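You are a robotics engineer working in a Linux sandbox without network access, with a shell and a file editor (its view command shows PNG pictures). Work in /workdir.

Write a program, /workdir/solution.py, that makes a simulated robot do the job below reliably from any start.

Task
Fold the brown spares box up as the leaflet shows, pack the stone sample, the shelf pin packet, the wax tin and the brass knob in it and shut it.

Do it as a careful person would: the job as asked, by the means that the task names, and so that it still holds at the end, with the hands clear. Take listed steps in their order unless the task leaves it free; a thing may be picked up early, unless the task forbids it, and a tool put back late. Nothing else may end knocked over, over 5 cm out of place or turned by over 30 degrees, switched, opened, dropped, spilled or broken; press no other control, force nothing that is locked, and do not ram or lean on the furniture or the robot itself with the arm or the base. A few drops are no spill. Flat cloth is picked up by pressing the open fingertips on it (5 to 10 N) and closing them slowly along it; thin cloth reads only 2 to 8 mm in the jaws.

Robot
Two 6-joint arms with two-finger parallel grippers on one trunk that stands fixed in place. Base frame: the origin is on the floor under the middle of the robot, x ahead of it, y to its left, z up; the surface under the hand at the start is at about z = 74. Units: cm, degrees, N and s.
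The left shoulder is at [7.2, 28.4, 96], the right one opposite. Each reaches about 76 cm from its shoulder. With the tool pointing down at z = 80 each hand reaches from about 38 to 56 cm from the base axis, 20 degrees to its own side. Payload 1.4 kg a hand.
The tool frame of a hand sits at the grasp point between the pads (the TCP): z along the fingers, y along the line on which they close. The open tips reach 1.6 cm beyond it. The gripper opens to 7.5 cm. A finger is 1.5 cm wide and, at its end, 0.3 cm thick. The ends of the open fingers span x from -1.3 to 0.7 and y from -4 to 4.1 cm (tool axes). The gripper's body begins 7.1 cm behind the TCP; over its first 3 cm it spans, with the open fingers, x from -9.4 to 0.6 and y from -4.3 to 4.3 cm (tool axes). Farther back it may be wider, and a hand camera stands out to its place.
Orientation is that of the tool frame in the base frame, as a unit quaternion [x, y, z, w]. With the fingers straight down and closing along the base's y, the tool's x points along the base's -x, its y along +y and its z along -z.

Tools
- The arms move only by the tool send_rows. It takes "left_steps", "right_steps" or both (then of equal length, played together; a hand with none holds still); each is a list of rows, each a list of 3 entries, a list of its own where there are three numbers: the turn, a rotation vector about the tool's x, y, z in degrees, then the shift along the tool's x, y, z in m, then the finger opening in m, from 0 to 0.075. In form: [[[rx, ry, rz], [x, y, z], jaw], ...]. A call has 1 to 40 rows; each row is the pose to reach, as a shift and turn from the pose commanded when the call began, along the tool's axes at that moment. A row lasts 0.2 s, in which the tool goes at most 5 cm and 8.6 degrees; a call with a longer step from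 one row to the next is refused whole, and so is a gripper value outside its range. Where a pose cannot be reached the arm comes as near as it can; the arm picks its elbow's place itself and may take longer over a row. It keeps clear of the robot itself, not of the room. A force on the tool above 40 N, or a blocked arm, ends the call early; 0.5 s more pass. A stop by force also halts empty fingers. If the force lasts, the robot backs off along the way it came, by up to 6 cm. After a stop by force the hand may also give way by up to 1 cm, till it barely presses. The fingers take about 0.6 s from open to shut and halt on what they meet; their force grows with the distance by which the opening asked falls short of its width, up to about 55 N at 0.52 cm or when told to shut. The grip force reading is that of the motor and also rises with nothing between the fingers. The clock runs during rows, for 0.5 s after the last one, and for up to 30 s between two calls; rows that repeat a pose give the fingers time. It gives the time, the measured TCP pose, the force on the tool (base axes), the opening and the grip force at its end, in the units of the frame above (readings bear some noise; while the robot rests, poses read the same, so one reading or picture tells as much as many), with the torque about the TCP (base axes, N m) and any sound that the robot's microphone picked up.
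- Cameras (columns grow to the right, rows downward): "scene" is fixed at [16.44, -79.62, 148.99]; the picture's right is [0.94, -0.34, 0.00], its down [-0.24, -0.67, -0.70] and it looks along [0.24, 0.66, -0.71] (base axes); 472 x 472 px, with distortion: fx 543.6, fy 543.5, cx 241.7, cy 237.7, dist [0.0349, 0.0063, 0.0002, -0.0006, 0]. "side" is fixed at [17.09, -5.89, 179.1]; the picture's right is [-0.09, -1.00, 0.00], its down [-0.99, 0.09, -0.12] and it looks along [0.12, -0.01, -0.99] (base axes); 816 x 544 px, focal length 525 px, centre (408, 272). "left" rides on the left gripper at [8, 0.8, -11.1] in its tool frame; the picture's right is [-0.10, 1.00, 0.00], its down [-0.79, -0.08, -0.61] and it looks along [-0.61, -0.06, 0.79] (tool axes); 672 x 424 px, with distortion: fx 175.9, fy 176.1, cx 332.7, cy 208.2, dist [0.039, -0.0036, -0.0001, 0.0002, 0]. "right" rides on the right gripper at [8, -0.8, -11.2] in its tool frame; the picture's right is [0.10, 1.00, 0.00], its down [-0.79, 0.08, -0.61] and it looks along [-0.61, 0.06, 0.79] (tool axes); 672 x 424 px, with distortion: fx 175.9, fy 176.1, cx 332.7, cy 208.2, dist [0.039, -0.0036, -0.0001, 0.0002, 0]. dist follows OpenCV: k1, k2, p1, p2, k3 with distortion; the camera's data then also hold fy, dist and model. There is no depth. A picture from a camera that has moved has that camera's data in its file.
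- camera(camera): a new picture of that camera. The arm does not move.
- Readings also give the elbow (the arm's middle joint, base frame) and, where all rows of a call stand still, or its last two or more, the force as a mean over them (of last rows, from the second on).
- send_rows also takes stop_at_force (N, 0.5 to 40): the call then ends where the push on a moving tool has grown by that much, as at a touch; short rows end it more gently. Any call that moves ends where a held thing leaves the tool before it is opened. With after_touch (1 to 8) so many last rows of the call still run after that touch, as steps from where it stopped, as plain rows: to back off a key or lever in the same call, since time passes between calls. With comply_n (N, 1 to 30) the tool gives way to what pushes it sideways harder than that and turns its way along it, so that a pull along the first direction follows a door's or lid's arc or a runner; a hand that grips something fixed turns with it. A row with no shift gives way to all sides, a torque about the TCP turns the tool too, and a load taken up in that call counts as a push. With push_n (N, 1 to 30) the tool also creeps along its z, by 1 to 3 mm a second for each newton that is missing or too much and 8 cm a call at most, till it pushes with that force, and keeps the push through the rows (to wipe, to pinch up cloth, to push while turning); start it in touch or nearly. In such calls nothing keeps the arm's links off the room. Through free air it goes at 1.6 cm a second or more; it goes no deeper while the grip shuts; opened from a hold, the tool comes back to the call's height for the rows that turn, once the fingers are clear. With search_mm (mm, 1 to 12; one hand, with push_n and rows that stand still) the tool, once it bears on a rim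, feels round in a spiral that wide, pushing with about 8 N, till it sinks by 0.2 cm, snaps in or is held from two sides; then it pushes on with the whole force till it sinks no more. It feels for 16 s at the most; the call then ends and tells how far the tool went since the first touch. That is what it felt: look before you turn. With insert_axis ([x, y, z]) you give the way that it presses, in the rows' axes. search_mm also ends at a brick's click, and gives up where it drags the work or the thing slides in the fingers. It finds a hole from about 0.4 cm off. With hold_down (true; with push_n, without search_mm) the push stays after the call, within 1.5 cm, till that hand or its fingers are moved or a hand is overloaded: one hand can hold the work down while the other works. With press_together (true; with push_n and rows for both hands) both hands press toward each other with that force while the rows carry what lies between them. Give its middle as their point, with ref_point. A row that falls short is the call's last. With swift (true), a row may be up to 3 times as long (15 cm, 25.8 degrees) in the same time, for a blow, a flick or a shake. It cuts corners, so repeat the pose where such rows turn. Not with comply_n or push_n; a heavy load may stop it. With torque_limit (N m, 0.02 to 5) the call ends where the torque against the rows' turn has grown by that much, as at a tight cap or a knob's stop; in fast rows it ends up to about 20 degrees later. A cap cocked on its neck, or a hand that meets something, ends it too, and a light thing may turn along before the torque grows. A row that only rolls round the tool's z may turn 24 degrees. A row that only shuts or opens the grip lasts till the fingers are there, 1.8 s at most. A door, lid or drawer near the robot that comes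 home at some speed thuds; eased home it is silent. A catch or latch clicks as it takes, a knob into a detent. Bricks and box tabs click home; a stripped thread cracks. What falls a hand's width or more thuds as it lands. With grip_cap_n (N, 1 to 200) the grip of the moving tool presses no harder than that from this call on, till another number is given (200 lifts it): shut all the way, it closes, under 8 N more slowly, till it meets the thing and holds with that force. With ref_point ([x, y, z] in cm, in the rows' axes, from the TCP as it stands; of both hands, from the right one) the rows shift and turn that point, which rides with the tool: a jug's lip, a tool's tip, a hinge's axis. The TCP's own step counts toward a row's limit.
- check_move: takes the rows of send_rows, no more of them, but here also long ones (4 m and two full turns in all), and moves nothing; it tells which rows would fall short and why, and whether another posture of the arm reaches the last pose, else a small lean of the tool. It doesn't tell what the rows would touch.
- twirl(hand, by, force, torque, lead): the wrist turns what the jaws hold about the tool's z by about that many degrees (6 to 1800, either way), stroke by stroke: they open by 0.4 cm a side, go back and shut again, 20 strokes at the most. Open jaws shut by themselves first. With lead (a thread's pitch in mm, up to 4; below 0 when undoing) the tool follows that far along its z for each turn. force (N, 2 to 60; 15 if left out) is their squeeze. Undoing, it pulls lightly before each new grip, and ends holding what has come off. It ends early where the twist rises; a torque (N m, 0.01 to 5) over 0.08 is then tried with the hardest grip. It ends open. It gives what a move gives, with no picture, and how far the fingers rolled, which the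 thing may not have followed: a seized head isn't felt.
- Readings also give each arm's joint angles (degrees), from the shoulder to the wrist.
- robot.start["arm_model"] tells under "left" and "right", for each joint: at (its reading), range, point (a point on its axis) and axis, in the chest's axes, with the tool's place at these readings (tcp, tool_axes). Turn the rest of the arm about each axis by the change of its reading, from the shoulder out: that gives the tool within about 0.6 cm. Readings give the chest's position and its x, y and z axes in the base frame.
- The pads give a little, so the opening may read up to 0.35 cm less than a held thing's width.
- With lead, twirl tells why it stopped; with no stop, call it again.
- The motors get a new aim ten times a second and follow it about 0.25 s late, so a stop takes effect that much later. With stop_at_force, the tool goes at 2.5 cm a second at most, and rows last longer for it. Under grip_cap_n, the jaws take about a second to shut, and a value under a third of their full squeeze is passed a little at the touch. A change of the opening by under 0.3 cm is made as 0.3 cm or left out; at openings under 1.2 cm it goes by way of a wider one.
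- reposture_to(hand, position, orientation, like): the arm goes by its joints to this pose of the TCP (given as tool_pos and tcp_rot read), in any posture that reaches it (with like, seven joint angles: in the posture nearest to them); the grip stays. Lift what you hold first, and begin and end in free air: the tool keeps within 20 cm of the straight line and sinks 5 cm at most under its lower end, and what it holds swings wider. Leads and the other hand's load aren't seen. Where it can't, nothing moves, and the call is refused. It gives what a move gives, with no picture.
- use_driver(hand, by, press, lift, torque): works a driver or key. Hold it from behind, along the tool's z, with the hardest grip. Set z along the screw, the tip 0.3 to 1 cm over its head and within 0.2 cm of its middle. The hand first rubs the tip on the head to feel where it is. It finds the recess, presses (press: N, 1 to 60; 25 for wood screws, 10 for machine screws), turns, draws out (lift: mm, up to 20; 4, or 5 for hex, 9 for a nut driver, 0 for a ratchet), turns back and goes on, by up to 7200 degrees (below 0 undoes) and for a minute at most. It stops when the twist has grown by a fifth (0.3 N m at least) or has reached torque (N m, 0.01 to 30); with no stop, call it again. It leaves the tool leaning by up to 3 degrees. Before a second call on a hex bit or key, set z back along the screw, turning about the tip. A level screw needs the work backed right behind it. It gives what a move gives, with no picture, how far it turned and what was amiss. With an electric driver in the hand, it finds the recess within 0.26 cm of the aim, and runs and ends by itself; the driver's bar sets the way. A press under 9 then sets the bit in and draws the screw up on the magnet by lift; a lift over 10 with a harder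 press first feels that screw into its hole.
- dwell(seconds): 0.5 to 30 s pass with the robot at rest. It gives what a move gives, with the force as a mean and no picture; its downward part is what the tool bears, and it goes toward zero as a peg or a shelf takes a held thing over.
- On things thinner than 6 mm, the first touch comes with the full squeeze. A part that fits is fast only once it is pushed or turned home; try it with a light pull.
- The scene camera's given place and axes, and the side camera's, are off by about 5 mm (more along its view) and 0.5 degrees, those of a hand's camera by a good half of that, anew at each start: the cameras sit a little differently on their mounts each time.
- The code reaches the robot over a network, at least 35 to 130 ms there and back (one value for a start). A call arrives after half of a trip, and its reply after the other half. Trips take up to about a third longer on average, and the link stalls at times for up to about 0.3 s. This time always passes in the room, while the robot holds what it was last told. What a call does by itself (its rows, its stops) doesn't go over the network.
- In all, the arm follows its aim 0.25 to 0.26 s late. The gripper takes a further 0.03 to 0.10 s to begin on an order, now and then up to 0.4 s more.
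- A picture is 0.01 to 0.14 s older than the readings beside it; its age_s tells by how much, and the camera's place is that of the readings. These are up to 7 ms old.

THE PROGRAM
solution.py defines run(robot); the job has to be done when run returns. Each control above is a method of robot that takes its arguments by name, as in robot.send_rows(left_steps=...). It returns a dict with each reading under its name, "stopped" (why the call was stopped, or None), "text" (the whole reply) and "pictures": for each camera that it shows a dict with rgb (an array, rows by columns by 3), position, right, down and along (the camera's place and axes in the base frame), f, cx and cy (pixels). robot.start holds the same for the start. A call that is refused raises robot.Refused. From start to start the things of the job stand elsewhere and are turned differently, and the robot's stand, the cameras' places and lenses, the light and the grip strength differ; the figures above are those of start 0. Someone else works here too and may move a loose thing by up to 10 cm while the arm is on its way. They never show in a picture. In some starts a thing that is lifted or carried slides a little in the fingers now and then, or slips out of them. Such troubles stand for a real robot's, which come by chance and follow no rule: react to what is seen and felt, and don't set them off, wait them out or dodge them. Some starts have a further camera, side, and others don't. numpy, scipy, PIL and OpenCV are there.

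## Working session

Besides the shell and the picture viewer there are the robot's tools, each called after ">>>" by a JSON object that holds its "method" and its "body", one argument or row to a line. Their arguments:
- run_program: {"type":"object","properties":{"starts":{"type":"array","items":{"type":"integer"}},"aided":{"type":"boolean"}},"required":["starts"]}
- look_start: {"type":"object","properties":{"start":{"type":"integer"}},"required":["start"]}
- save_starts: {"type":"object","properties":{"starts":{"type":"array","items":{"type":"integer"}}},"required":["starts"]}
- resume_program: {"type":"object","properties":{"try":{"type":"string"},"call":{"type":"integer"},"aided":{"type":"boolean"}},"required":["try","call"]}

Start 0 reads:
t: 0.0
left_tool_pos: [27.18, -2.56, 95.32]
left_tcp_rot: [0.005, 1.0, -0.005, 0.0]
left_force: [-0.5, 0.6, -1.2]
left_wrist_torque: [0.0, 0.01, -0.01]
left_gripper_width: 7.5
left_grip_force: 0.1
left_joint angles: [51.7, 32.2, 0.0, 69.3, 78.1, 89.6, 51.2]
left_elbow: [15.91, 17.4, 118.3]
right_tool_pos: [28.13, -27.73, 95.18]
right_tcp_rot: [-0.004, 1.0, 0.004, 0.003]
right_force: [0.2, -0.6, -0.4]
right_wrist_torque: [-0.05, 0.03, -0.01]
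right_gripper_width: 7.5
right_grip_force: 0.1
right_joint angles: [4.6, -1.2, 0.0, 112.1, 68.7, 89.5, 4.3]
right_elbow: [7.52, -29.89, 122.38]
chest position: [-0.0, 0.0, 95.99]
chest axes: [[1.0, 0.0, 0.0], [0.0, 1.0, 0.0], [0.0, 0.0, 1.0]]
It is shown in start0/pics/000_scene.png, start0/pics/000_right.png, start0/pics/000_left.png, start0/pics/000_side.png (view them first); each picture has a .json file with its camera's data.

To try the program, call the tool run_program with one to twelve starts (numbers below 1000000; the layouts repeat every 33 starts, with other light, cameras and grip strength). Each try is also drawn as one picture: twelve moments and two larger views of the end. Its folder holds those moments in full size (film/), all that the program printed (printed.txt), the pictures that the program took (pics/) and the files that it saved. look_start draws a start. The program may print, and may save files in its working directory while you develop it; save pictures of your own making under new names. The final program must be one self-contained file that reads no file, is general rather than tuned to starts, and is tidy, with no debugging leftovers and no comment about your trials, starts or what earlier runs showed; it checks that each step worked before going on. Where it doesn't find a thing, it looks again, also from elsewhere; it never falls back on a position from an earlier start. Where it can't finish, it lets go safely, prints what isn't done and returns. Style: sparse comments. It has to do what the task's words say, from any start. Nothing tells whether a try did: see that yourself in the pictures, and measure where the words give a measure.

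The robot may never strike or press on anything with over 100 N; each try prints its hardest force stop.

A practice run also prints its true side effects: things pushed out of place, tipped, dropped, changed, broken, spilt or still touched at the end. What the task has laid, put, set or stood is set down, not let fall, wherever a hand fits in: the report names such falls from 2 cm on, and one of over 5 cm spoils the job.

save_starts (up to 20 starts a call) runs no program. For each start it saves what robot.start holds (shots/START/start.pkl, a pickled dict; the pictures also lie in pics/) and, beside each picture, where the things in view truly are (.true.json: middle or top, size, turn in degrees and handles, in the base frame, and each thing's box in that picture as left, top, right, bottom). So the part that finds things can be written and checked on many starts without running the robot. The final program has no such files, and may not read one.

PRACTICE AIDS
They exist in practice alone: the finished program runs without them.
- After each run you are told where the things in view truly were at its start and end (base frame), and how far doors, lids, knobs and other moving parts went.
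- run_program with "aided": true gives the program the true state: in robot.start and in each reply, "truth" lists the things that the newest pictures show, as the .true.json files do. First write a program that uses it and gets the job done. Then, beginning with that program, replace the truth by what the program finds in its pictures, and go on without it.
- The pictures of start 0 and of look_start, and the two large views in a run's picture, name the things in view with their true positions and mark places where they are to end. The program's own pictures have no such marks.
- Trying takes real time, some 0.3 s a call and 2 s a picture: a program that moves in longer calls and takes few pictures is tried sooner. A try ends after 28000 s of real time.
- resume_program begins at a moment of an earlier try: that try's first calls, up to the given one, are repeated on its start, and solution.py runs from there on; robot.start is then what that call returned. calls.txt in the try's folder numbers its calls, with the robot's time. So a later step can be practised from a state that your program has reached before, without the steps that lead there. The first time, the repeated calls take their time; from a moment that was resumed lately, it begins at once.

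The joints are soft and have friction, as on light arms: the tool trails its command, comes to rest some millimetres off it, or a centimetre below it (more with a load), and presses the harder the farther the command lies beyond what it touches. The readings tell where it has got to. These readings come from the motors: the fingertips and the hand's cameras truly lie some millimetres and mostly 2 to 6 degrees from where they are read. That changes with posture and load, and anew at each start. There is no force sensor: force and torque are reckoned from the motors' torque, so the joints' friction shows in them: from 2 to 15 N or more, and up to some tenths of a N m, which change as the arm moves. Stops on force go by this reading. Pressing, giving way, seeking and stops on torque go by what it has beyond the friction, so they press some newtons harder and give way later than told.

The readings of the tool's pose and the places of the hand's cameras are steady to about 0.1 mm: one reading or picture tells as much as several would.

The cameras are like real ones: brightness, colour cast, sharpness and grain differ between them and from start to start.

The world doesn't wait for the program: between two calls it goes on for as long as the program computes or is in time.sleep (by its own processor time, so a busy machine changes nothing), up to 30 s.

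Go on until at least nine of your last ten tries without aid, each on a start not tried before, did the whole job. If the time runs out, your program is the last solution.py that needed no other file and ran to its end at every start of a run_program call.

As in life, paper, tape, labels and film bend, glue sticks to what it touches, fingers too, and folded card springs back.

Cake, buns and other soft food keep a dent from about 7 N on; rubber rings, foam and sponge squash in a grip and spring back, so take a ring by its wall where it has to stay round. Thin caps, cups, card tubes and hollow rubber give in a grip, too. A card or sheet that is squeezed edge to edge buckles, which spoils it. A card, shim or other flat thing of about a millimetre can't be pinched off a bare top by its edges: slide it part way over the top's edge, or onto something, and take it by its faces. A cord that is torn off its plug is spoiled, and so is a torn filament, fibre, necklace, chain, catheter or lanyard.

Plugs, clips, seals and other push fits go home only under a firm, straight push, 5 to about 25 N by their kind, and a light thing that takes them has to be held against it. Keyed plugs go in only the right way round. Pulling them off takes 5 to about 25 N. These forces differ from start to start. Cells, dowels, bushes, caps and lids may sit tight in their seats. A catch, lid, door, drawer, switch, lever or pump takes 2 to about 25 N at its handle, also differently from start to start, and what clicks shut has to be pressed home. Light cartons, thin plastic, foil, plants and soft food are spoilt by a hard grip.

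```bash
cd /workdir; ls -laR . | head -60; cat start0/pics/*.json; nproc; free -g; python3 -V
```

```text
.:
total 16
drwxr-xr-x  4 agent agent 4096 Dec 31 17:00 .
drwxr-xr-x 22 root  root  4096 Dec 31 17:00 ..
drwxr-xr-x  2 agent agent 4096 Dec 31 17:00 pics
drwxr-xr-x  3 agent agent 4096 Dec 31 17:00 start0

./pics:
total 8
drwxr-xr-x 2 agent agent 4096 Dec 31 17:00 .
drwxr-xr-x 4 agent agent 4096 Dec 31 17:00 ..

./start0:
total 12
drwxr-xr-x 3 agent agent 4096 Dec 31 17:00 .
drwxr-xr-x 4 agent agent 4096 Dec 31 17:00 ..
drwxr-xr-x 2 agent agent 4096 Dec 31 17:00 pics

./start0/pics:
total 1632
drwxr-xr-x 2 agent agent   4096 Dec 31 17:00 .
drwxr-xr-x 3 agent agent   4096 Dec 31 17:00 ..
-rw-r--r-- 1 agent agent    274 Jan  1  1970 000_left.json
-rw-r--r-- 1 agent agent 346821 Jan  1  1970 000_left.png
-rw-r--r-- 1 agent agent    275 Jan  1  1970 000_right.json
-rw-r--r-- 1 agent agent 403506 Jan  1  1970 000_right.png
-rw-r--r-- 1 agent agent    275 Jan  1  1970 000_scene.json
-rw-r--r-- 1 agent agent 318128 Jan  1  1970 000_scene.png
-rw-r--r-- 1 agent agent    195 Jan  1  1970 000_side.json
-rw-r--r-- 1 agent agent 571426 Jan  1  1970 000_side.png
{"position": [19.2, -1.55, 106.41], "right": [0.1064, 0.9943, -0.0096], "down": [0.7869, -0.0784, 0.6121], "along": [0.6079, -0.0727, -0.7907], "f": 175.9, "cx": 332.7, "cy": 208.2, "fy": 176.1, "dist": [0.039, -0.0036, -0.0001, 0.0002, 0], "model": "radial", "age_s": 0.09}{"position": [20.13, -28.75, 106.29], "right": [-0.1048, 0.9944, 0.0089], "down": [0.7837, 0.0771, 0.6163], "along": [0.6122, 0.0716, -0.7874], "f": 175.9, "cx": 332.7, "cy": 208.2, "fy": 176.1, "dist": [0.039, -0.0036, -0.0001, 0.0002, 0], "model": "radial", "age_s": 0.102}{"position": [16.44, -79.62, 148.99], "right": [0.9412, -0.3378, 0.0], "down":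 [-0.2411, -0.6717, -0.7005], "along": [0.2366, 0.6593, -0.7137], "f": 543.6, "cx": 241.7, "cy": 237.7, "fy": 543.5, "dist": [0.0349, 0.0063, 0.0002, -0.0006, 0], "model": "radial", "age_s": 0.077}{"position": [17.09, -5.89, 179.1], "right": [-0.088, -0.9961, 0.0], "down": [-0.9888, 0.0874, -0.1206], "along": [0.1202, -0.0106, -0.9927], "f": 524.8, "cx": 408.0, "cy": 272.0, "age_s": 0.093}2
               total        used        free      shared  buff/cache   available
Mem:               3           0           3           0           0           3
Swap:              0           0           0
Python 3.13.15
```

View /workdir/start0/pics/000_scene.png

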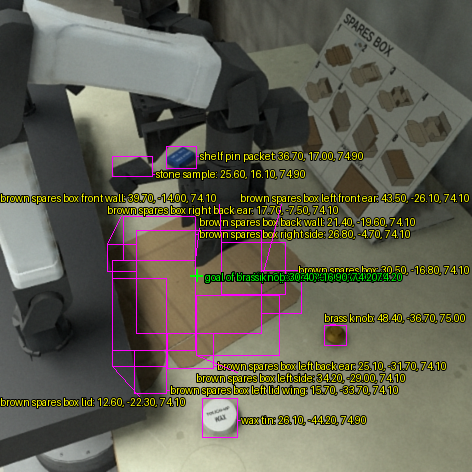

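View /workdir/start0/pics/000_side.png

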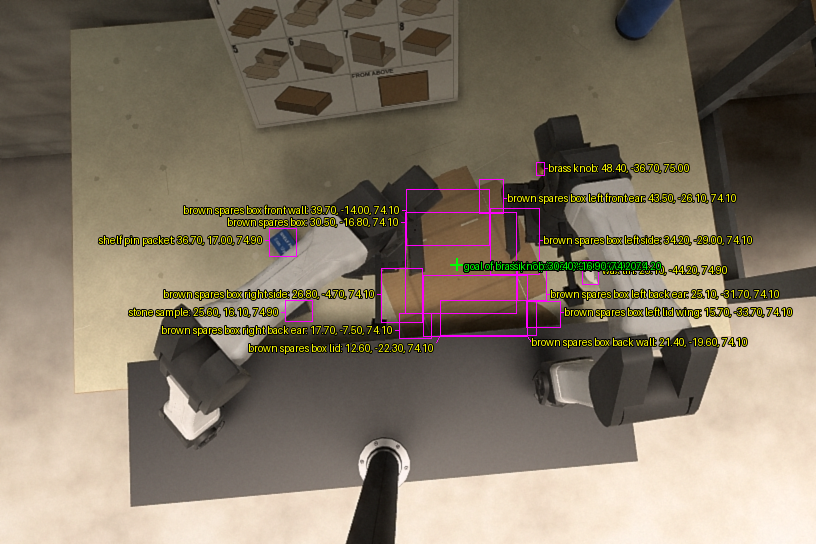

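View /workdir/start0/pics/000_left.png

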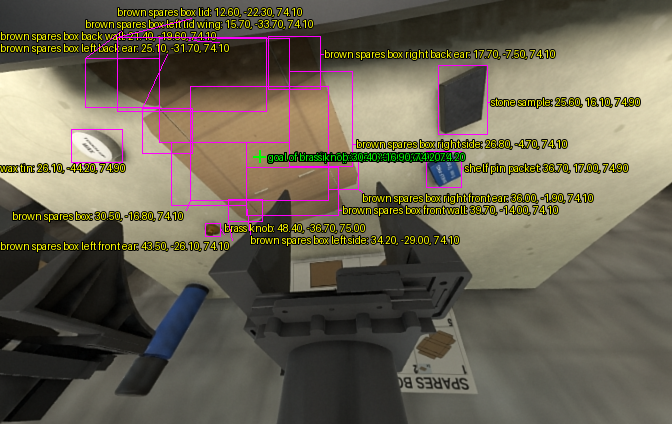

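View /workdir/start0/pics/000_right.png

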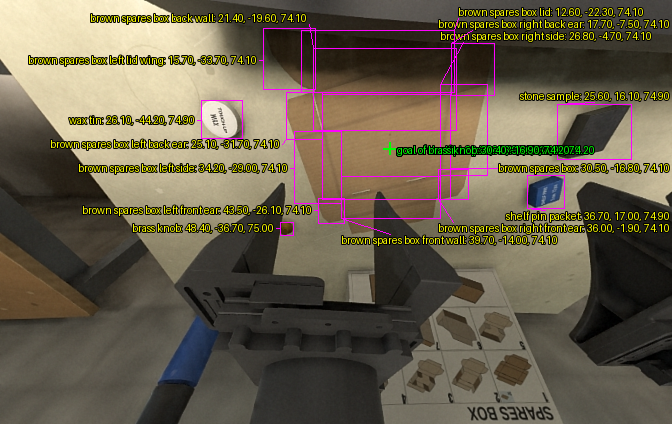

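>>> {"method": "save_starts", "body": {
  "starts": [0,1,2,3,4,5,6,7,8,9,10,11,12,13,14,15,16,17,18,19]
}}

```text
shots/0: start.pkl, pics/000_scene.true.json, pics/000_right.true.json, pics/000_left.true.json, pics/000_side.true.json
shots/1: start.pkl, pics/000_scene.true.json, pics/000_right.true.json, pics/000_left.true.json, pics/000_side.true.json
shots/2: start.pkl, pics/000_scene.true.json, pics/000_right.true.json, pics/000_left.true.json, pics/000_side.true.json
shots/3: start.pkl, pics/000_scene.true.json, pics/000_right.true.json, pics/000_left.true.json, pics/000_side.true.json
shots/4: start.pkl, pics/000_scene.true.json, pics/000_right.true.json, pics/000_left.true.json, pics/000_side.true.json
shots/5: start.pkl, pics/000_scene.true.json, pics/000_right.true.json, pics/000_left.true.json, pics/000_side.true.json
shots/6: start.pkl, pics/000_scene.true.json, pics/000_right.true.json, pics/000_left.true.json, pics/000_side.true.json
shots/7: start.pkl, pics/000_scene.true.json, pics/000_right.true.json, pics/000_left.true.json, pics/000_side.true.json
shots/8: start.pkl, pics/000_scene.true.json, pics/000_right.true.json, pics/000_left.true.json, pics/000_side.true.json
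shots/9: start.pkl, pics/000_scene.true.json, pics/000_right.true.json, pics/000_left.true.json, pics/000_side.true.json
shots/10: start.pkl, pics/000_scene.true.json, pics/000_right.true.json, pics/000_left.true.json, pics/000_side.true.json
shots/11: start.pkl, pics/000_scene.true.json, pics/000_right.true.json, pics/000_left.true.json, pics/000_side.true.json
shots/12: start.pkl, pics/000_scene.true.json, pics/000_right.true.json, pics/000_left.true.json, pics/000_side.true.json
shots/13: start.pkl, pics/000_scene.true.json, pics/000_right.true.json, pics/000_left.true.json, pics/000_side.true.json
shots/14: start.pkl, pics/000_scene.true.json, pics/000_right.true.json, pics/000_left.true.json, pics/000_side.true.json
shots/15: start.pkl, pics/000_scene.true.json, pics/000_right.true.json, pics/000_left.true.json, pics/000_side.true.json
shots/16: start.pkl, pics/000_scene.true.json, pics/000_right.true.json, pics/000_left.true.json, pics/000_side.true.json
shots/17: start.pkl, pics/000_scene.true.json, pics/000_right.true.json, pics/000_left.true.json, pics/000_side.true.json
shots/18: start.pkl, pics/000_scene.true.json, pics/000_right.true.json, pics/000_left.true.json, pics/000_side.true.json
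shots/19: start.pkl, pics/000_scene.true.json, pics/000_right.true.json, pics/000_left.true.json, pics/000_side.true.json
```

>>> {"method": "save_starts", "body": {
  "starts": [20,21,22,23,24,25,26,27,28,29,30,31,32]
}}

```text
shots/20: start.pkl, pics/000_scene.true.json, pics/000_right.true.json, pics/000_left.true.json, pics/000_side.true.json
shots/21: start.pkl, pics/000_scene.true.json, pics/000_right.true.json, pics/000_left.true.json, pics/000_side.true.json
shots/22: start.pkl, pics/000_scene.true.json, pics/000_right.true.json, pics/000_left.true.json, pics/000_side.true.json
shots/23: start.pkl, pics/000_scene.true.json, pics/000_right.true.json, pics/000_left.true.json, pics/000_side.true.json
shots/24: start.pkl, pics/000_scene.true.json, pics/000_right.true.json, pics/000_left.true.json, pics/000_side.true.json
shots/25: start.pkl, pics/000_scene.true.json, pics/000_right.true.json, pics/000_left.true.json, pics/000_side.true.json
shots/26: start.pkl, pics/000_scene.true.json, pics/000_right.true.json, pics/000_left.true.json, pics/000_side.true.json
shots/27: start.pkl, pics/000_scene.true.json, pics/000_right.true.json, pics/000_left.true.json, pics/000_side.true.json
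shots/28: start.pkl, pics/000_scene.true.json, pics/000_right.true.json, pics/000_left.true.json, pics/000_side.true.json
shots/29: start.pkl, pics/000_scene.true.json, pics/000_right.true.json, pics/000_left.true.json, pics/000_side.true.json
shots/30: start.pkl, pics/000_scene.true.json, pics/000_right.true.json, pics/000_left.true.json, pics/000_side.true.json
shots/31: start.pkl, pics/000_scene.true.json, pics/000_right.true.json, pics/000_left.true.json, pics/000_side.true.json
shots/32: start.pkl, pics/000_scene.true.json, pics/000_right.true.json, pics/000_left.true.json, pics/000_side.true.json
```

```bash
cd /workdir; ls -R shots/0; cat shots/0/pics/000_right.true.json; echo; python3 -c "
import pickle
d=pickle.load(open('shots/0/start.pkl','rb'))
for k,v in d.items():
    if k=='pictures':
        for c,p in v.items(): print(c,{a:(b if a!='rgb' else b.shape) for a,b in p.items()})
    else: print(k,repr(v))
"
```

```text
shots/0:
pics
start.pkl

shots/0/pics:
000_left.json
000_left.png
000_left.true.json
000_right.json
000_right.png
000_right.true.json
000_scene.json
000_scene.png
000_scene.true.json
000_side.json
000_side.png
000_side.true.json
{"time_s": 0.0, "things": [{"name": "brown spares box", "centre": [30.5, -16.8, 74.1], "size": [20.2, 13.9, 0.2], "yaw": 107.0, "tilt": 0, "foot_top_z": [74.0, 74.2], "box": [322, 94, 450, 199]}, {"name": "stone sample", "centre": [25.6, 16.1, 74.9], "size": [5.0, 7.0, 1.8], "yaw": -72.0, "tilt": 0, "foot_top_z": [74.0, 75.8], "box": [557, 104, 631, 159]}, {"name": "brown spares box inside", "top": [30.4, -16.9, 74.2], "size": [17.6, 10.6], "yaw": 107.0}, {"name": "shelf pin packet", "centre": [36.7, 17.0, 74.9], "size": [5.4, 4.0, 1.8], "yaw": -148.0, "tilt": 0, "foot_top_z": [74.0, 75.8], "box": [527, 175, 564, 208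]}, {"name": "wax tin", "centre": [26.1, -44.2, 74.9], "size": [5.0, 5.0, 1.9], "yaw": -1.0, "tilt": 0, "foot_top_z": [74.0, 75.9], "box": [201, 100, 242, 138]}, {"name": "brass knob", "centre": [48.4, -36.7, 75.0], "size": [3.4, 3.4, 2.0], "yaw": -47.0, "tilt": 0, "foot_top_z": [74.0, 76.0], "box": [280, 222, 293, 235]}, {"name": "brown spares box right side", "centre": [26.8, -4.7, 74.1], "moves": "turns", "axis": [0.96, 0.29, 0.0], "pivot": [27.5, -7.2, 74.1], "now": 0.0, "shut_open": [90.0, 0.0], "box": [440, 84, 487, 175]}, {"name": "brown spares box left back ear", "centre": [25.1, -31.7, 74.1], "handles": [[22.8, -31.3, 74.1]], "moves": "turns", "axis": [-0.29, 0.96, 0.0], "pivot": [27.8, -31.0, 74.1], "now": 0.0, "shut_open": [90.0, 0.0], "box": [286, 92, 322, 139]}, {"name": "brown spares box left side", "centre": [34.2, -29.0, 74.1], "moves": "turns", "axis": [-0.96, -0.29, 0.0], "pivot": [33.5, -26.5, 74.1], "now": -0.0, "shut_open": [90.0, 0.0], "box": [294, 131, 341, 203]}, {"name": "brown spares box right front ear", "centre": [36.0, -1.9, 74.1], "handles": [[38.3, -1.6, 74.1]], "moves": "turns", "axis": [0.29, -0.96, 0.0], "pivot": [33.2, -2.7, 74.1], "now": -0.0, "shut_open": [90.0, 0.0], "box": [438, 169, 468, 199]}, {"name": "brown spares box right back ear", "centre": [17.7, -7.5, 74.1], "handles": [[15.8, -8.5, 74.1]], "moves": "turns", "axis": [-0.29, 0.96, 0.0], "pivot": [20.3, -6.6, 74.1], "now": 0.0, "shut_open": [90.0, 0.0], "box": [451, 43, 494, 95]}, {"name": "brown spares box back wall", "centre": [21.4, -19.6, 74.1], "moves": "turns", "axis": [-0.29, 0.96, 0.0], "pivot": [23.9, -18.9, 74.1], "now": -0.0, "shut_open": [90.0, 0.0], "box": [313, 48, 456, 130]}, {"name": "brown spares box left lid wing", "centre": [15.7, -33.7, 74.1], "handles":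 [[15.0, -35.7, 74.1]], "moves": "turns", "axis": [-0.96, -0.29, 0.0], "pivot": [15.4, -31.7, 74.1], "now": 0.0, "shut_open": [90.0, 0.0], "box": [263, 28, 315, 89]}, {"name": "brown spares box left front ear", "centre": [43.5, -26.1, 74.1], "handles": [[45.3, -24.4, 74.1]], "moves": "turns", "axis": [0.29, -0.96, 0.0], "pivot": [40.7, -27.1, 74.1], "now": -0.0, "shut_open": [90.0, 0.0], "box": [318, 198, 344, 223]}, {"name": "brown spares box lid", "centre": [12.6, -22.3, 74.1], "moves": "turns", "axis": [-0.29, 0.96, 0.0], "pivot": [18.9, -20.4, 74.1], "now": -0.0, "shut_open": [90.0, 0.0], "box": [301, 30, 454, 92]}, {"name": "brown spares box front wall", "centre": [39.7, -14.0, 74.1], "moves": "turns", "axis": [0.29, -0.96, 0.0], "pivot": [37.2, -14.8, 74.1], "now": -0.0, "shut_open": [90.0, 0.0], "box": [341, 176, 440, 218]}]}
stopped None
text 't: 0.0\nleft_tool_pos: [27.18, -2.56, 95.32]\nleft_tcp_rot: [0.005, 1.0, -0.005, 0.0]\nleft_force: [-0.5, 0.6, -1.2]\nleft_wrist_torque: [0.0, 0.01, -0.01]\nleft_gripper_width: 7.5\nleft_grip_force: 0.1\nleft_joint angles: [51.7, 32.2, 0.0, 69.3, 78.1, 89.6, 51.2]\nleft_elbow: [15.91, 17.4, 118.3]\nright_tool_pos: [28.13, -27.73, 95.18]\nright_tcp_rot: [-0.004, 1.0, 0.004, 0.003]\nright_force: [0.2, -0.6, -0.4]\nright_wrist_torque: [-0.05, 0.03, -0.01]\nright_gripper_width: 7.5\nright_grip_force: 0.1\nright_joint angles: [4.6, -1.2, 0.0, 112.1, 68.7, 89.5, 4.3]\nright_elbow: [7.52, -29.89, 122.38]\nchest position: [-0.0, 0.0, 95.99]\nchest axes: [[1.0, 0.0, 0.0], [0.0, 1.0, 0.0], [0.0, 0.0, 1.0]]'
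t 0.0
left_tool_pos [27.18, -2.56, 95.32]
left_tcp_rot [0.005, 1.0, -0.005, 0.0]
left_force [-0.5, 0.6, -1.2]
left_wrist_torque [0.0, 0.01, -0.01]
left_gripper_width 7.5
left_grip_force 0.1
left_joint angles [51.7, 32.2, 0.0, 69.3, 78.1, 89.6, 51.2]
left_elbow [15.91, 17.4, 118.3]
right_tool_pos [28.13, -27.73, 95.18]
right_tcp_rot [-0.004, 1.0, 0.004, 0.003]
right_force [0.2, -0.6, -0.4]
right_wrist_torque [-0.05, 0.03, -0.01]
right_gripper_width 7.5
right_grip_force 0.1
right_joint angles [4.6, -1.2, 0.0, 112.1, 68.7, 89.5, 4.3]
right_elbow [7.52, -29.89, 122.38]
chest position [-0.0, 0.0, 95.99]
chest axes [[1.0, 0.0, 0.0], [0.0, 1.0, 0.0], [0.0, 0.0, 1.0]]
scene {'position': array([ 16.44, -79.62, 148.99]), 'right': array([ 0.9412, -0.3378,  0.    ]), 'down': array([-0.2411, -0.6717, -0.7005]), 'along': array([ 0.2366,  0.6593, -0.7137]), 'f': 543.6, 'cx': 241.7, 'cy': 237.7, 'fy': 543.5, 'dist': array([ 0.0349,  0.0063,  0.0002, -0.0006,  0.    ]), 'model': 'radial', 'age_s': 0.077, 'rgb': (472, 472, 3)}
right {'position': array([ 20.13, -28.75, 106.29]), 'right': array([-0.1048,  0.9944,  0.0089]), 'down': array([0.7837, 0.0771, 0.6163]), 'along': array([ 0.6122,  0.0716, -0.7874]), 'f': 175.9, 'cx': 332.7, 'cy': 208.2, 'fy': 176.1, 'dist': array([ 0.039 , -0.0036, -0.0001,  0.0002,  0.    ]), 'model': 'radial', 'age_s': 0.102, 'rgb': (424, 672, 3)}
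left {'position': array([ 19.2 ,  -1.55, 106.41]), 'right': array([ 0.1064,  0.9943, -0.0096]), 'down': array([ 0.7869, -0.0784,  0.6121]), 'along': array([ 0.6079, -0.0727, -0.7907]), 'f': 175.9, 'cx': 332.7, 'cy': 208.2, 'fy': 176.1, 'dist': array([ 0.039 , -0.0036, -0.0001,  0.0002,  0.    ]), 'model': 'radial', 'age_s': 0.09, 'rgb': (424, 672, 3)}
side {'position': array([ 17.09,  -5.89, 179.1 ]), 'right': array([-0.088 , -0.9961,  0.    ]), 'down': array([-0.9888,  0.0874, -0.1206]), 'along': array([ 0.1202, -0.0106, -0.9927]), 'f': 524.8, 'cx': 408.0, 'cy': 272.0, 'age_s': 0.093, 'rgb': (544, 816, 3)}
arm_model {'left': {'at': [51.73, 32.17, 0.0, 69.33, 78.06, 89.62, 51.19], 'range': [[-148.0, 173.0], [-88.0, 118.0], [0.0, 0.0], [2.0, 175.0], [-88.0, 88.0], [2.0, 178.0], [-118.0, 118.0]], 'point': [[6.0, 30.0, -4.09], [7.24, 28.43, 0.0], [7.24, 28.43, 0.0], [15.94, 17.39, 22.35], [31.55, -2.4, 23.34], [34.03, -5.54, 15.97], [31.59, -2.47, 12.41]], 'axis': [[0.0, 0.0, -1.0], [0.7851, 0.6193, 0.0], [0.0, 0.0, 0.0], [0.7851, 0.6193, 0.0], [0.7851, 0.6193, 0.0], [0.6193, -0.7851, 0.0077], [0.0004, 0.0102, 0.9999]], 'slides': [False, False, False, False, False, False, False], 'tcp': [27.18, -2.57, -0.68], 'tool_axes': [[-1.0, 0.0096, 0.0003], [0.0096, 0.9999, -0.0102], [-0.0004, -0.0102, -0.9999]]}, 'right': {'at': [4.64, -1.16, 0.0, 112.1, 68.72, 89.5, 4.26], 'range': [[-148.0, 173.0], [-88.0, 118.0], [0.0, 0.0], [2.0, 175.0], [-88.0, 88.0], [2.0, 178.0], [-118.0, 118.0]], 'point': [[6.0, -30.0, -4.09], [7.99, -29.84, 0.0], [7.99, -29.84, 0.0], [7.46, -29.88, 26.39], [32.4, -27.85, 23.24], [36.39, -27.53, 15.87], [32.47, -27.82, 12.32]], 'axis': [[0.0, 0.0, 1.0], [-0.081, 0.9967, 0.0], [0.0, 0.0, 0.0], [-0.081, 0.9967, 0.0], [-0.081, 0.9967, 0.0], [-0.9967, -0.081, -0.0061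], [0.0054, 0.0091, -0.9999]], 'slides': [False, False, False, False, False, False, False], 'tcp': [28.14, -27.73, -0.81], 'tool_axes': [[-1.0, -0.0067, -0.0054], [-0.0067, 0.9999, 0.0091], [0.0054, 0.0091, -0.9999]]}}
```

```bash
cd /workdir; cat > show_true.py <<'E'
import json,glob,sys
for s in range(33):
    th={}
    cams=[]
    for f in sorted(glob.glob(f'shots/{s}/pics/*.true.json')):
        cams.append(f.split('_')[-1].split('.')[0])
        for t in json.load(open(f))['things']: th[t['name']]=t
    b=th['brown spares box']
    print(s,cams,'box',b['centre'],b['size'],b['yaw'],th['brown spares box inside']['size'], len(th))
    for n,t in th.items():
        if not n.startswith('brown'): print('     ',n,t.get('centre'),t.get('size'),t.get('yaw'))
E
python3 show_true.py; python3 -c "
import json,glob
th={}
for f in glob.glob('shots/0/pics/*.true.json'):
    for t in json.load(open(f))['things']: th[t['name']]=t
for t in th.values(): print(t)
"
```

```text
0 ['left', 'right', 'scene', 'side'] box [30.5, -16.8, 74.1] [20.2, 13.9, 0.2] 107.0 [17.6, 10.6] 16
      stone sample [25.6, 16.1, 74.9] [5.0, 7.0, 1.8] -72.0
      shelf pin packet [36.7, 17.0, 74.9] [5.4, 4.0, 1.8] -148.0
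      wax tin [26.1, -44.2, 74.9] [5.0, 5.0, 1.9] -1.0
      brass knob [48.4, -36.7, 75.0] [3.4, 3.4, 2.0] -47.0
1 ['left', 'right', 'scene', 'side'] box [45.0, -5.5, 74.1] [20.2, 13.9, 0.2] -120.0 [17.6, 10.6] 16
      stone sample [37.7, 17.5, 74.9] [5.0, 7.0, 1.8] -106.0
      shelf pin packet [60.1, 21.4, 74.9] [5.4, 4.0, 1.8] -70.0
      wax tin [29.5, -21.4, 74.9] [5.0, 5.0, 1.9] -5.0
      brass knob [57.2, -24.1, 75.2] [3.4, 3.4, 2.0] 150.0
2 ['left', 'right', 'scene', 'side'] box [33.7, -2.0, 74.1] [20.2, 13.9, 0.2] -67.0 [17.6, 10.6] 16
      stone sample [24.9, 32.1, 74.9] [5.0, 7.0, 1.8] -149.0
      shelf pin packet [33.9, 22.7, 74.9] [5.4, 4.0, 1.8] -46.0
      wax tin [45.9, -25.1, 74.9] [5.0, 5.0, 1.9] -108.0
      brass knob [25.8, -20.3, 75.0] [3.4, 3.4, 2.0] -27.0
3 ['left', 'right', 'scene', 'side'] box [38.6, 6.3, 74.1] [20.2, 13.9, 0.2] -104.0 [17.6, 10.6] 16
      stone sample [30.1, 42.1, 74.9] [5.0, 7.0, 1.8] -121.0
      shelf pin packet [40.6, 33.7, 74.9] [5.4, 4.0, 1.8] -18.0
      wax tin [29.2, -24.7, 74.9] [5.0, 5.0, 1.9] 9.0
      brass knob [40.8, -20.0, 75.0] [3.4, 3.4, 2.0] -154.0
4 ['left', 'right', 'scene', 'side'] box [33.0, 7.3, 74.1] [20.2, 13.9, 0.2] -67.0 [17.6, 10.6] 16
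      stone sample [30.3, 27.3, 75.0] [5.0, 7.0, 1.8] 63.0
      shelf pin packet [44.7, 37.8, 74.9] [5.4, 4.0, 1.8] 6.0
      wax tin [35.5, -35.4, 74.9] [5.0, 5.0, 1.9] 36.0
      brass knob [48.1, -23.5, 75.0] [3.4, 3.4, 2.0] 126.0
5 ['left', 'right', 'scene', 'side'] box [37.8, 10.6, 74.1] [20.2, 13.9, 0.2] -90.0 [17.6, 10.6] 16
      stone sample [64.6, 30.1, 74.9] [5.0, 7.0, 1.8] -8.0
      shelf pin packet [37.6, 34.4, 74.9] [5.4, 4.0, 1.8] 95.0
      wax tin [63.8, -10.4, 74.9] [5.0, 5.0, 1.9] -78.0
      brass knob [40.5, -21.9, 75.0] [3.4, 3.4, 2.0] 108.0
6 ['left', 'right', 'scene', 'side'] box [38.3, -0.8, 74.1] [20.2, 13.9, 0.2] -67.0 [17.6, 10.6] 16
      stone sample [47.9, 38.8, 74.9] [5.0, 7.0, 1.8] -99.0
      shelf pin packet [35.5, 32.7, 74.9] [5.4, 4.0, 1.8] -169.0
      wax tin [30.5, -34.5, 74.9] [5.0, 5.0, 1.9] 157.0
      brass knob [46.1, -21.8, 75.0] [3.4, 3.4, 2.0] 137.0
7 ['left', 'right', 'scene', 'side'] box [40.8, -5.8, 74.1] [20.2, 13.9, 0.2] -84.0 [17.6, 10.6] 16
      stone sample [32.2, 16.1, 74.9] [5.0, 7.0, 1.8] 168.0
      shelf pin packet [49.6, 25.9, 74.9] [5.4, 4.0, 1.8] -170.0
      wax tin [62.7, -25.0, 74.9] [5.0, 5.0, 1.9] 24.0
      brass knob [48.2, -25.6, 75.0] [3.4, 3.4, 2.0] 43.0
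8 ['left', 'right', 'scene', 'side'] box [33.3, 3.6, 74.1] [20.2, 13.9, 0.2] -115.0 [17.6, 10.6] 16
      stone sample [47.3, 35.6, 74.9] [5.0, 7.0, 1.8] -44.0
      shelf pin packet [57.5, 18.6, 74.9] [5.4, 4.0, 1.8] 176.0
      wax tin [49.4, -14.5, 75.1] [5.0, 5.0, 1.9] -12.0
      brass knob [31.3, -22.6, 75.0] [3.4, 3.4, 2.0] -16.0
9 ['left', 'right', 'scene', 'side'] box [35.0, 4.2, 74.1] [20.2, 13.9, 0.2] -84.0 [17.6, 10.6] 16
      stone sample [36.4, 33.0, 74.9] [5.0, 7.0, 1.8] 116.0
      shelf pin packet [57.3, 35.0, 74.9] [5.4, 4.0, 1.8] -136.0
      wax tin [51.2, -17.8, 74.9] [5.0, 5.0, 1.9] -73.0
      brass knob [47.9, -29.1, 75.0] [3.4, 3.4, 2.0] 46.0
10 ['left', 'right', 'scene', 'side'] box [33.6, 3.0, 74.1] [20.2, 13.9, 0.2] -101.0 [17.6, 10.6] 16
      stone sample [27.0, 35.0, 74.9] [5.0, 7.0, 1.8] -80.0
      shelf pin packet [49.8, 18.5, 74.9] [5.4, 4.0, 1.8] 89.0
      wax tin [35.2, -23.2, 74.9] [5.0, 5.0, 1.9] 131.0
      brass knob [23.8, -21.8, 75.0] [3.4, 3.4, 2.0] -98.0
11 ['left', 'right', 'scene', 'side'] box [42.8, -4.7, 74.1] [20.2, 13.9, 0.2] -81.0 [17.6, 10.6] 7
      stone sample [50.8, 18.4, 74.9] [5.0, 7.0, 1.8] 60.0
      shelf pin packet [63.8, 26.4, 74.9] [5.4, 4.0, 1.8] -52.0
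      wax tin [48.3, -38.4, 74.9] [5.0, 5.0, 1.9] -92.0
      brass knob [52.1, -28.8, 75.0] [3.4, 3.4, 2.0] 164.0
12 ['left', 'right', 'scene', 'side'] box [40.7, 5.8, 74.1] [20.2, 13.9, 0.2] -77.0 [17.6, 10.6] 16
      stone sample [33.4, 39.8, 74.9] [5.0, 7.0, 1.8] 47.0
      shelf pin packet [56.6, 31.2, 74.9] [5.4, 4.0, 1.8] -147.0
      wax tin [40.9, -30.2, 74.9] [5.0, 5.0, 1.9] 85.0
      brass knob [43.1, -22.9, 75.0] [3.4, 3.4, 2.0] -22.0
13 ['left', 'right', 'scene', 'side'] box [48.9, 12.2, 74.1] [20.2, 13.9, 0.2] 123.0 [17.6, 10.6] 16
      stone sample [36.1, 39.1, 74.9] [5.0, 7.0, 1.8] -157.0
      shelf pin packet [32.1, 29.9, 74.9] [5.4, 4.0, 1.8] -135.0
      wax tin [28.6, -16.8, 74.9] [5.0, 5.0, 1.9] 35.0
      brass knob [40.2, -18.2, 75.0] [3.4, 3.4, 2.0] -168.0
14 ['left', 'right', 'scene', 'side'] box [35.2, 11.1, 74.1] [20.2, 13.9, 0.2] -63.0 [17.6, 10.6] 16
      stone sample [24.8, 40.4, 74.9] [5.0, 7.0, 1.8] 47.0
      shelf pin packet [53.8, 44.4, 74.9] [5.4, 4.0, 1.8] -145.0
      wax tin [58.0, -11.0, 74.9] [5.0, 5.0, 1.9] 141.0
      brass knob [37.5, -17.7, 75.0] [3.4, 3.4, 2.0] -81.0
15 ['left', 'right', 'scene', 'side'] box [43.2, -3.8, 74.1] [20.2, 13.9, 0.2] -91.0 [17.6, 10.6] 16
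      stone sample [36.2, 24.4, 74.9] [5.0, 7.0, 1.8] -10.0
      shelf pin packet [46.8, 19.2, 74.9] [5.4, 4.0, 1.8] 25.0
      wax tin [27.2, -23.5, 74.9] [5.0, 5.0, 1.9] -159.0
      brass knob [40.2, -27.6, 75.0] [3.4, 3.4, 2.0] 26.0
16 ['left', 'right', 'scene', 'side'] box [39.3, 1.8, 74.1] [20.2, 13.9, 0.2] -114.0 [17.6, 10.6] 16
      stone sample [51.4, 39.6, 74.9] [5.0, 7.0, 1.8] -168.0
      shelf pin packet [51.2, 20.2, 74.9] [5.4, 4.0, 1.8] -57.0
      wax tin [32.2, -22.2, 74.9] [5.0, 5.0, 1.9] 37.0
      brass knob [46.1, -30.0, 75.0] [3.4, 3.4, 2.0] -50.0
{'name': 'brown spares box', 'centre': [30.5, -16.8, 74.1], 'size': [20.2, 13.9, 0.2], 'yaw': 107.0, 'tilt': 0, 'foot_top_z': [74.0, 74.2], 'box': [190, 86, 328, 200]}
{'name': 'stone sample', 'centre': [25.6, 16.1, 74.9], 'size': [5.0, 7.0, 1.8], 'yaw': -72.0, 'tilt': 0, 'foot_top_z': [74.0, 75.8], 'box': [438, 65, 487, 134]}
{'name': 'brown spares box inside', 'top': [30.4, -16.9, 74.2], 'size': [17.6, 10.6], 'yaw': 107.0}
{'name': 'shelf pin packet', 'centre': [36.7, 17.0, 74.9], 'size': [5.4, 4.0, 1.8], 'yaw': -148.0, 'tilt': 0, 'foot_top_z': [74.0, 75.8], 'box': [426, 151, 461, 187]}
{'name': 'wax tin', 'centre': [26.1, -44.2, 74.9], 'size': [5.0, 5.0, 1.9], 'yaw': -1.0, 'tilt': 0, 'foot_top_z': [74.0, 75.9], 'box': [71, 129, 122, 162]}
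{'name': 'brass knob', 'centre': [48.4, -36.7, 75.0], 'size': [3.4, 3.4, 2.0], 'yaw': -47.0, 'tilt': 0, 'foot_top_z': [74.0, 76.0], 'box': [205, 223, 220, 236]}
{'name': 'brown spares box right side', 'centre': [26.8, -4.7, 74.1], 'moves': 'turns', 'axis': [0.96, 0.29, 0.0], 'pivot': [27.5, -7.2, 74.1], 'now': 0.0, 'shut_open': [90.0, 0.0], 'box': [289, 71, 352, 166]}
{'name': 'brown spares box left back ear', 'centre': [25.1, -31.7, 74.1], 'handles': [[22.8, -31.3, 74.1]], 'moves': 'turns', 'axis': [-0.29, 0.96, 0.0], 'pivot': [27.8, -31.0, 74.1], 'now': 0.0, 'shut_open': [90.0, 0.0], 'box': [142, 108, 192, 153]}
{'name': 'brown spares box left side', 'centre': [34.2, -29.0, 74.1], 'moves': 'turns', 'axis': [-0.96, -0.29, 0.0], 'pivot': [33.5, -26.5, 74.1], 'now': -0.0, 'shut_open': [90.0, 0.0], 'box': [171, 142, 246, 205]}
{'name': 'brown spares box right front ear', 'centre': [36.0, -1.9, 74.1], 'handles': [[38.3, -1.6, 74.1]], 'moves': 'turns', 'axis': [0.29, -0.96, 0.0], 'pivot': [33.2, -2.7, 74.1], 'now': -0.0, 'shut_open': [90.0, 0.0], 'box': [328, 157, 358, 189]}
{'name': 'brown spares box right back ear', 'centre': [17.7, -7.5, 74.1], 'handles': [[15.8, -8.5, 74.1]], 'moves': 'turns', 'axis': [-0.29, 0.96, 0.0], 'pivot': [20.3, -6.6, 74.1], 'now': 0.0, 'shut_open': [90.0, 0.0], 'box': [268, 36, 320, 89]}
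{'name': 'brown spares box back wall', 'centre': [21.4, -19.6, 74.1], 'moves': 'turns', 'axis': [-0.29, 0.96, 0.0], 'pivot': [23.9, -18.9, 74.1], 'now': -0.0, 'shut_open': [90.0, 0.0], 'box': [159, 38, 289, 142]}
{'name': 'brown spares box left lid wing', 'centre': [15.7, -33.7, 74.1], 'handles': [[15.0, -35.7, 74.1]], 'moves': 'turns', 'axis': [-0.96, -0.29, 0.0], 'pivot': [15.4, -31.7, 74.1], 'now': 0.0, 'shut_open': [90.0, 0.0], 'box': [85, 58, 159, 107]}
{'name': 'brown spares box left front ear', 'centre': [43.5, -26.1, 74.1], 'handles': [[45.3, -24.4, 74.1]], 'moves': 'turns', 'axis': [0.29, -0.96, 0.0], 'pivot': [40.7, -27.1, 74.1], 'now': -0.0, 'shut_open': [90.0, 0.0], 'box': [228, 199, 262, 221]}
{'name': 'brown spares box lid', 'centre': [12.6, -22.3, 74.1], 'moves': 'turns', 'axis': [-0.29, 0.96, 0.0], 'pivot': [18.9, -20.4, 74.1], 'now': -0.0, 'shut_open': [90.0, 0.0], 'box': [117, 37, 266, 111]}
{'name': 'brown spares box front wall', 'centre': [39.7, -14.0, 74.1], 'moves': 'turns', 'axis': [0.29, -0.96, 0.0], 'pivot': [37.2, -14.8, 74.1], 'now': -0.0, 'shut_open': [90.0, 0.0], 'box': [246, 167, 338, 215]}Traceback (most recent call last):
  File "/workdir/show_true.py", line 9, in <module>
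    print(s,cams,'box',b['centre'],b['size'],b['yaw'],th['brown spares box inside']['size'], len(th))
                                                      ~~^^^^^^^^^^^^^^^^^^^^^^^^^^^
KeyError: 'brown spares box inside'
```

```bash
cd /workdir; mkdir -p v; python3 -c "
import pickle,cv2,numpy as np
d=pickle.load(open('shots/0/start.pkl','rb'))
for c,p in d['pictures'].items():
    cv2.imwrite(f'v/s0_{c}.png',cv2.resize(p['rgb'][:,:,::-1],None,fx=2,fy=2,interpolation=cv2.INTER_CUBIC))
"
```

```text
(no output)
```

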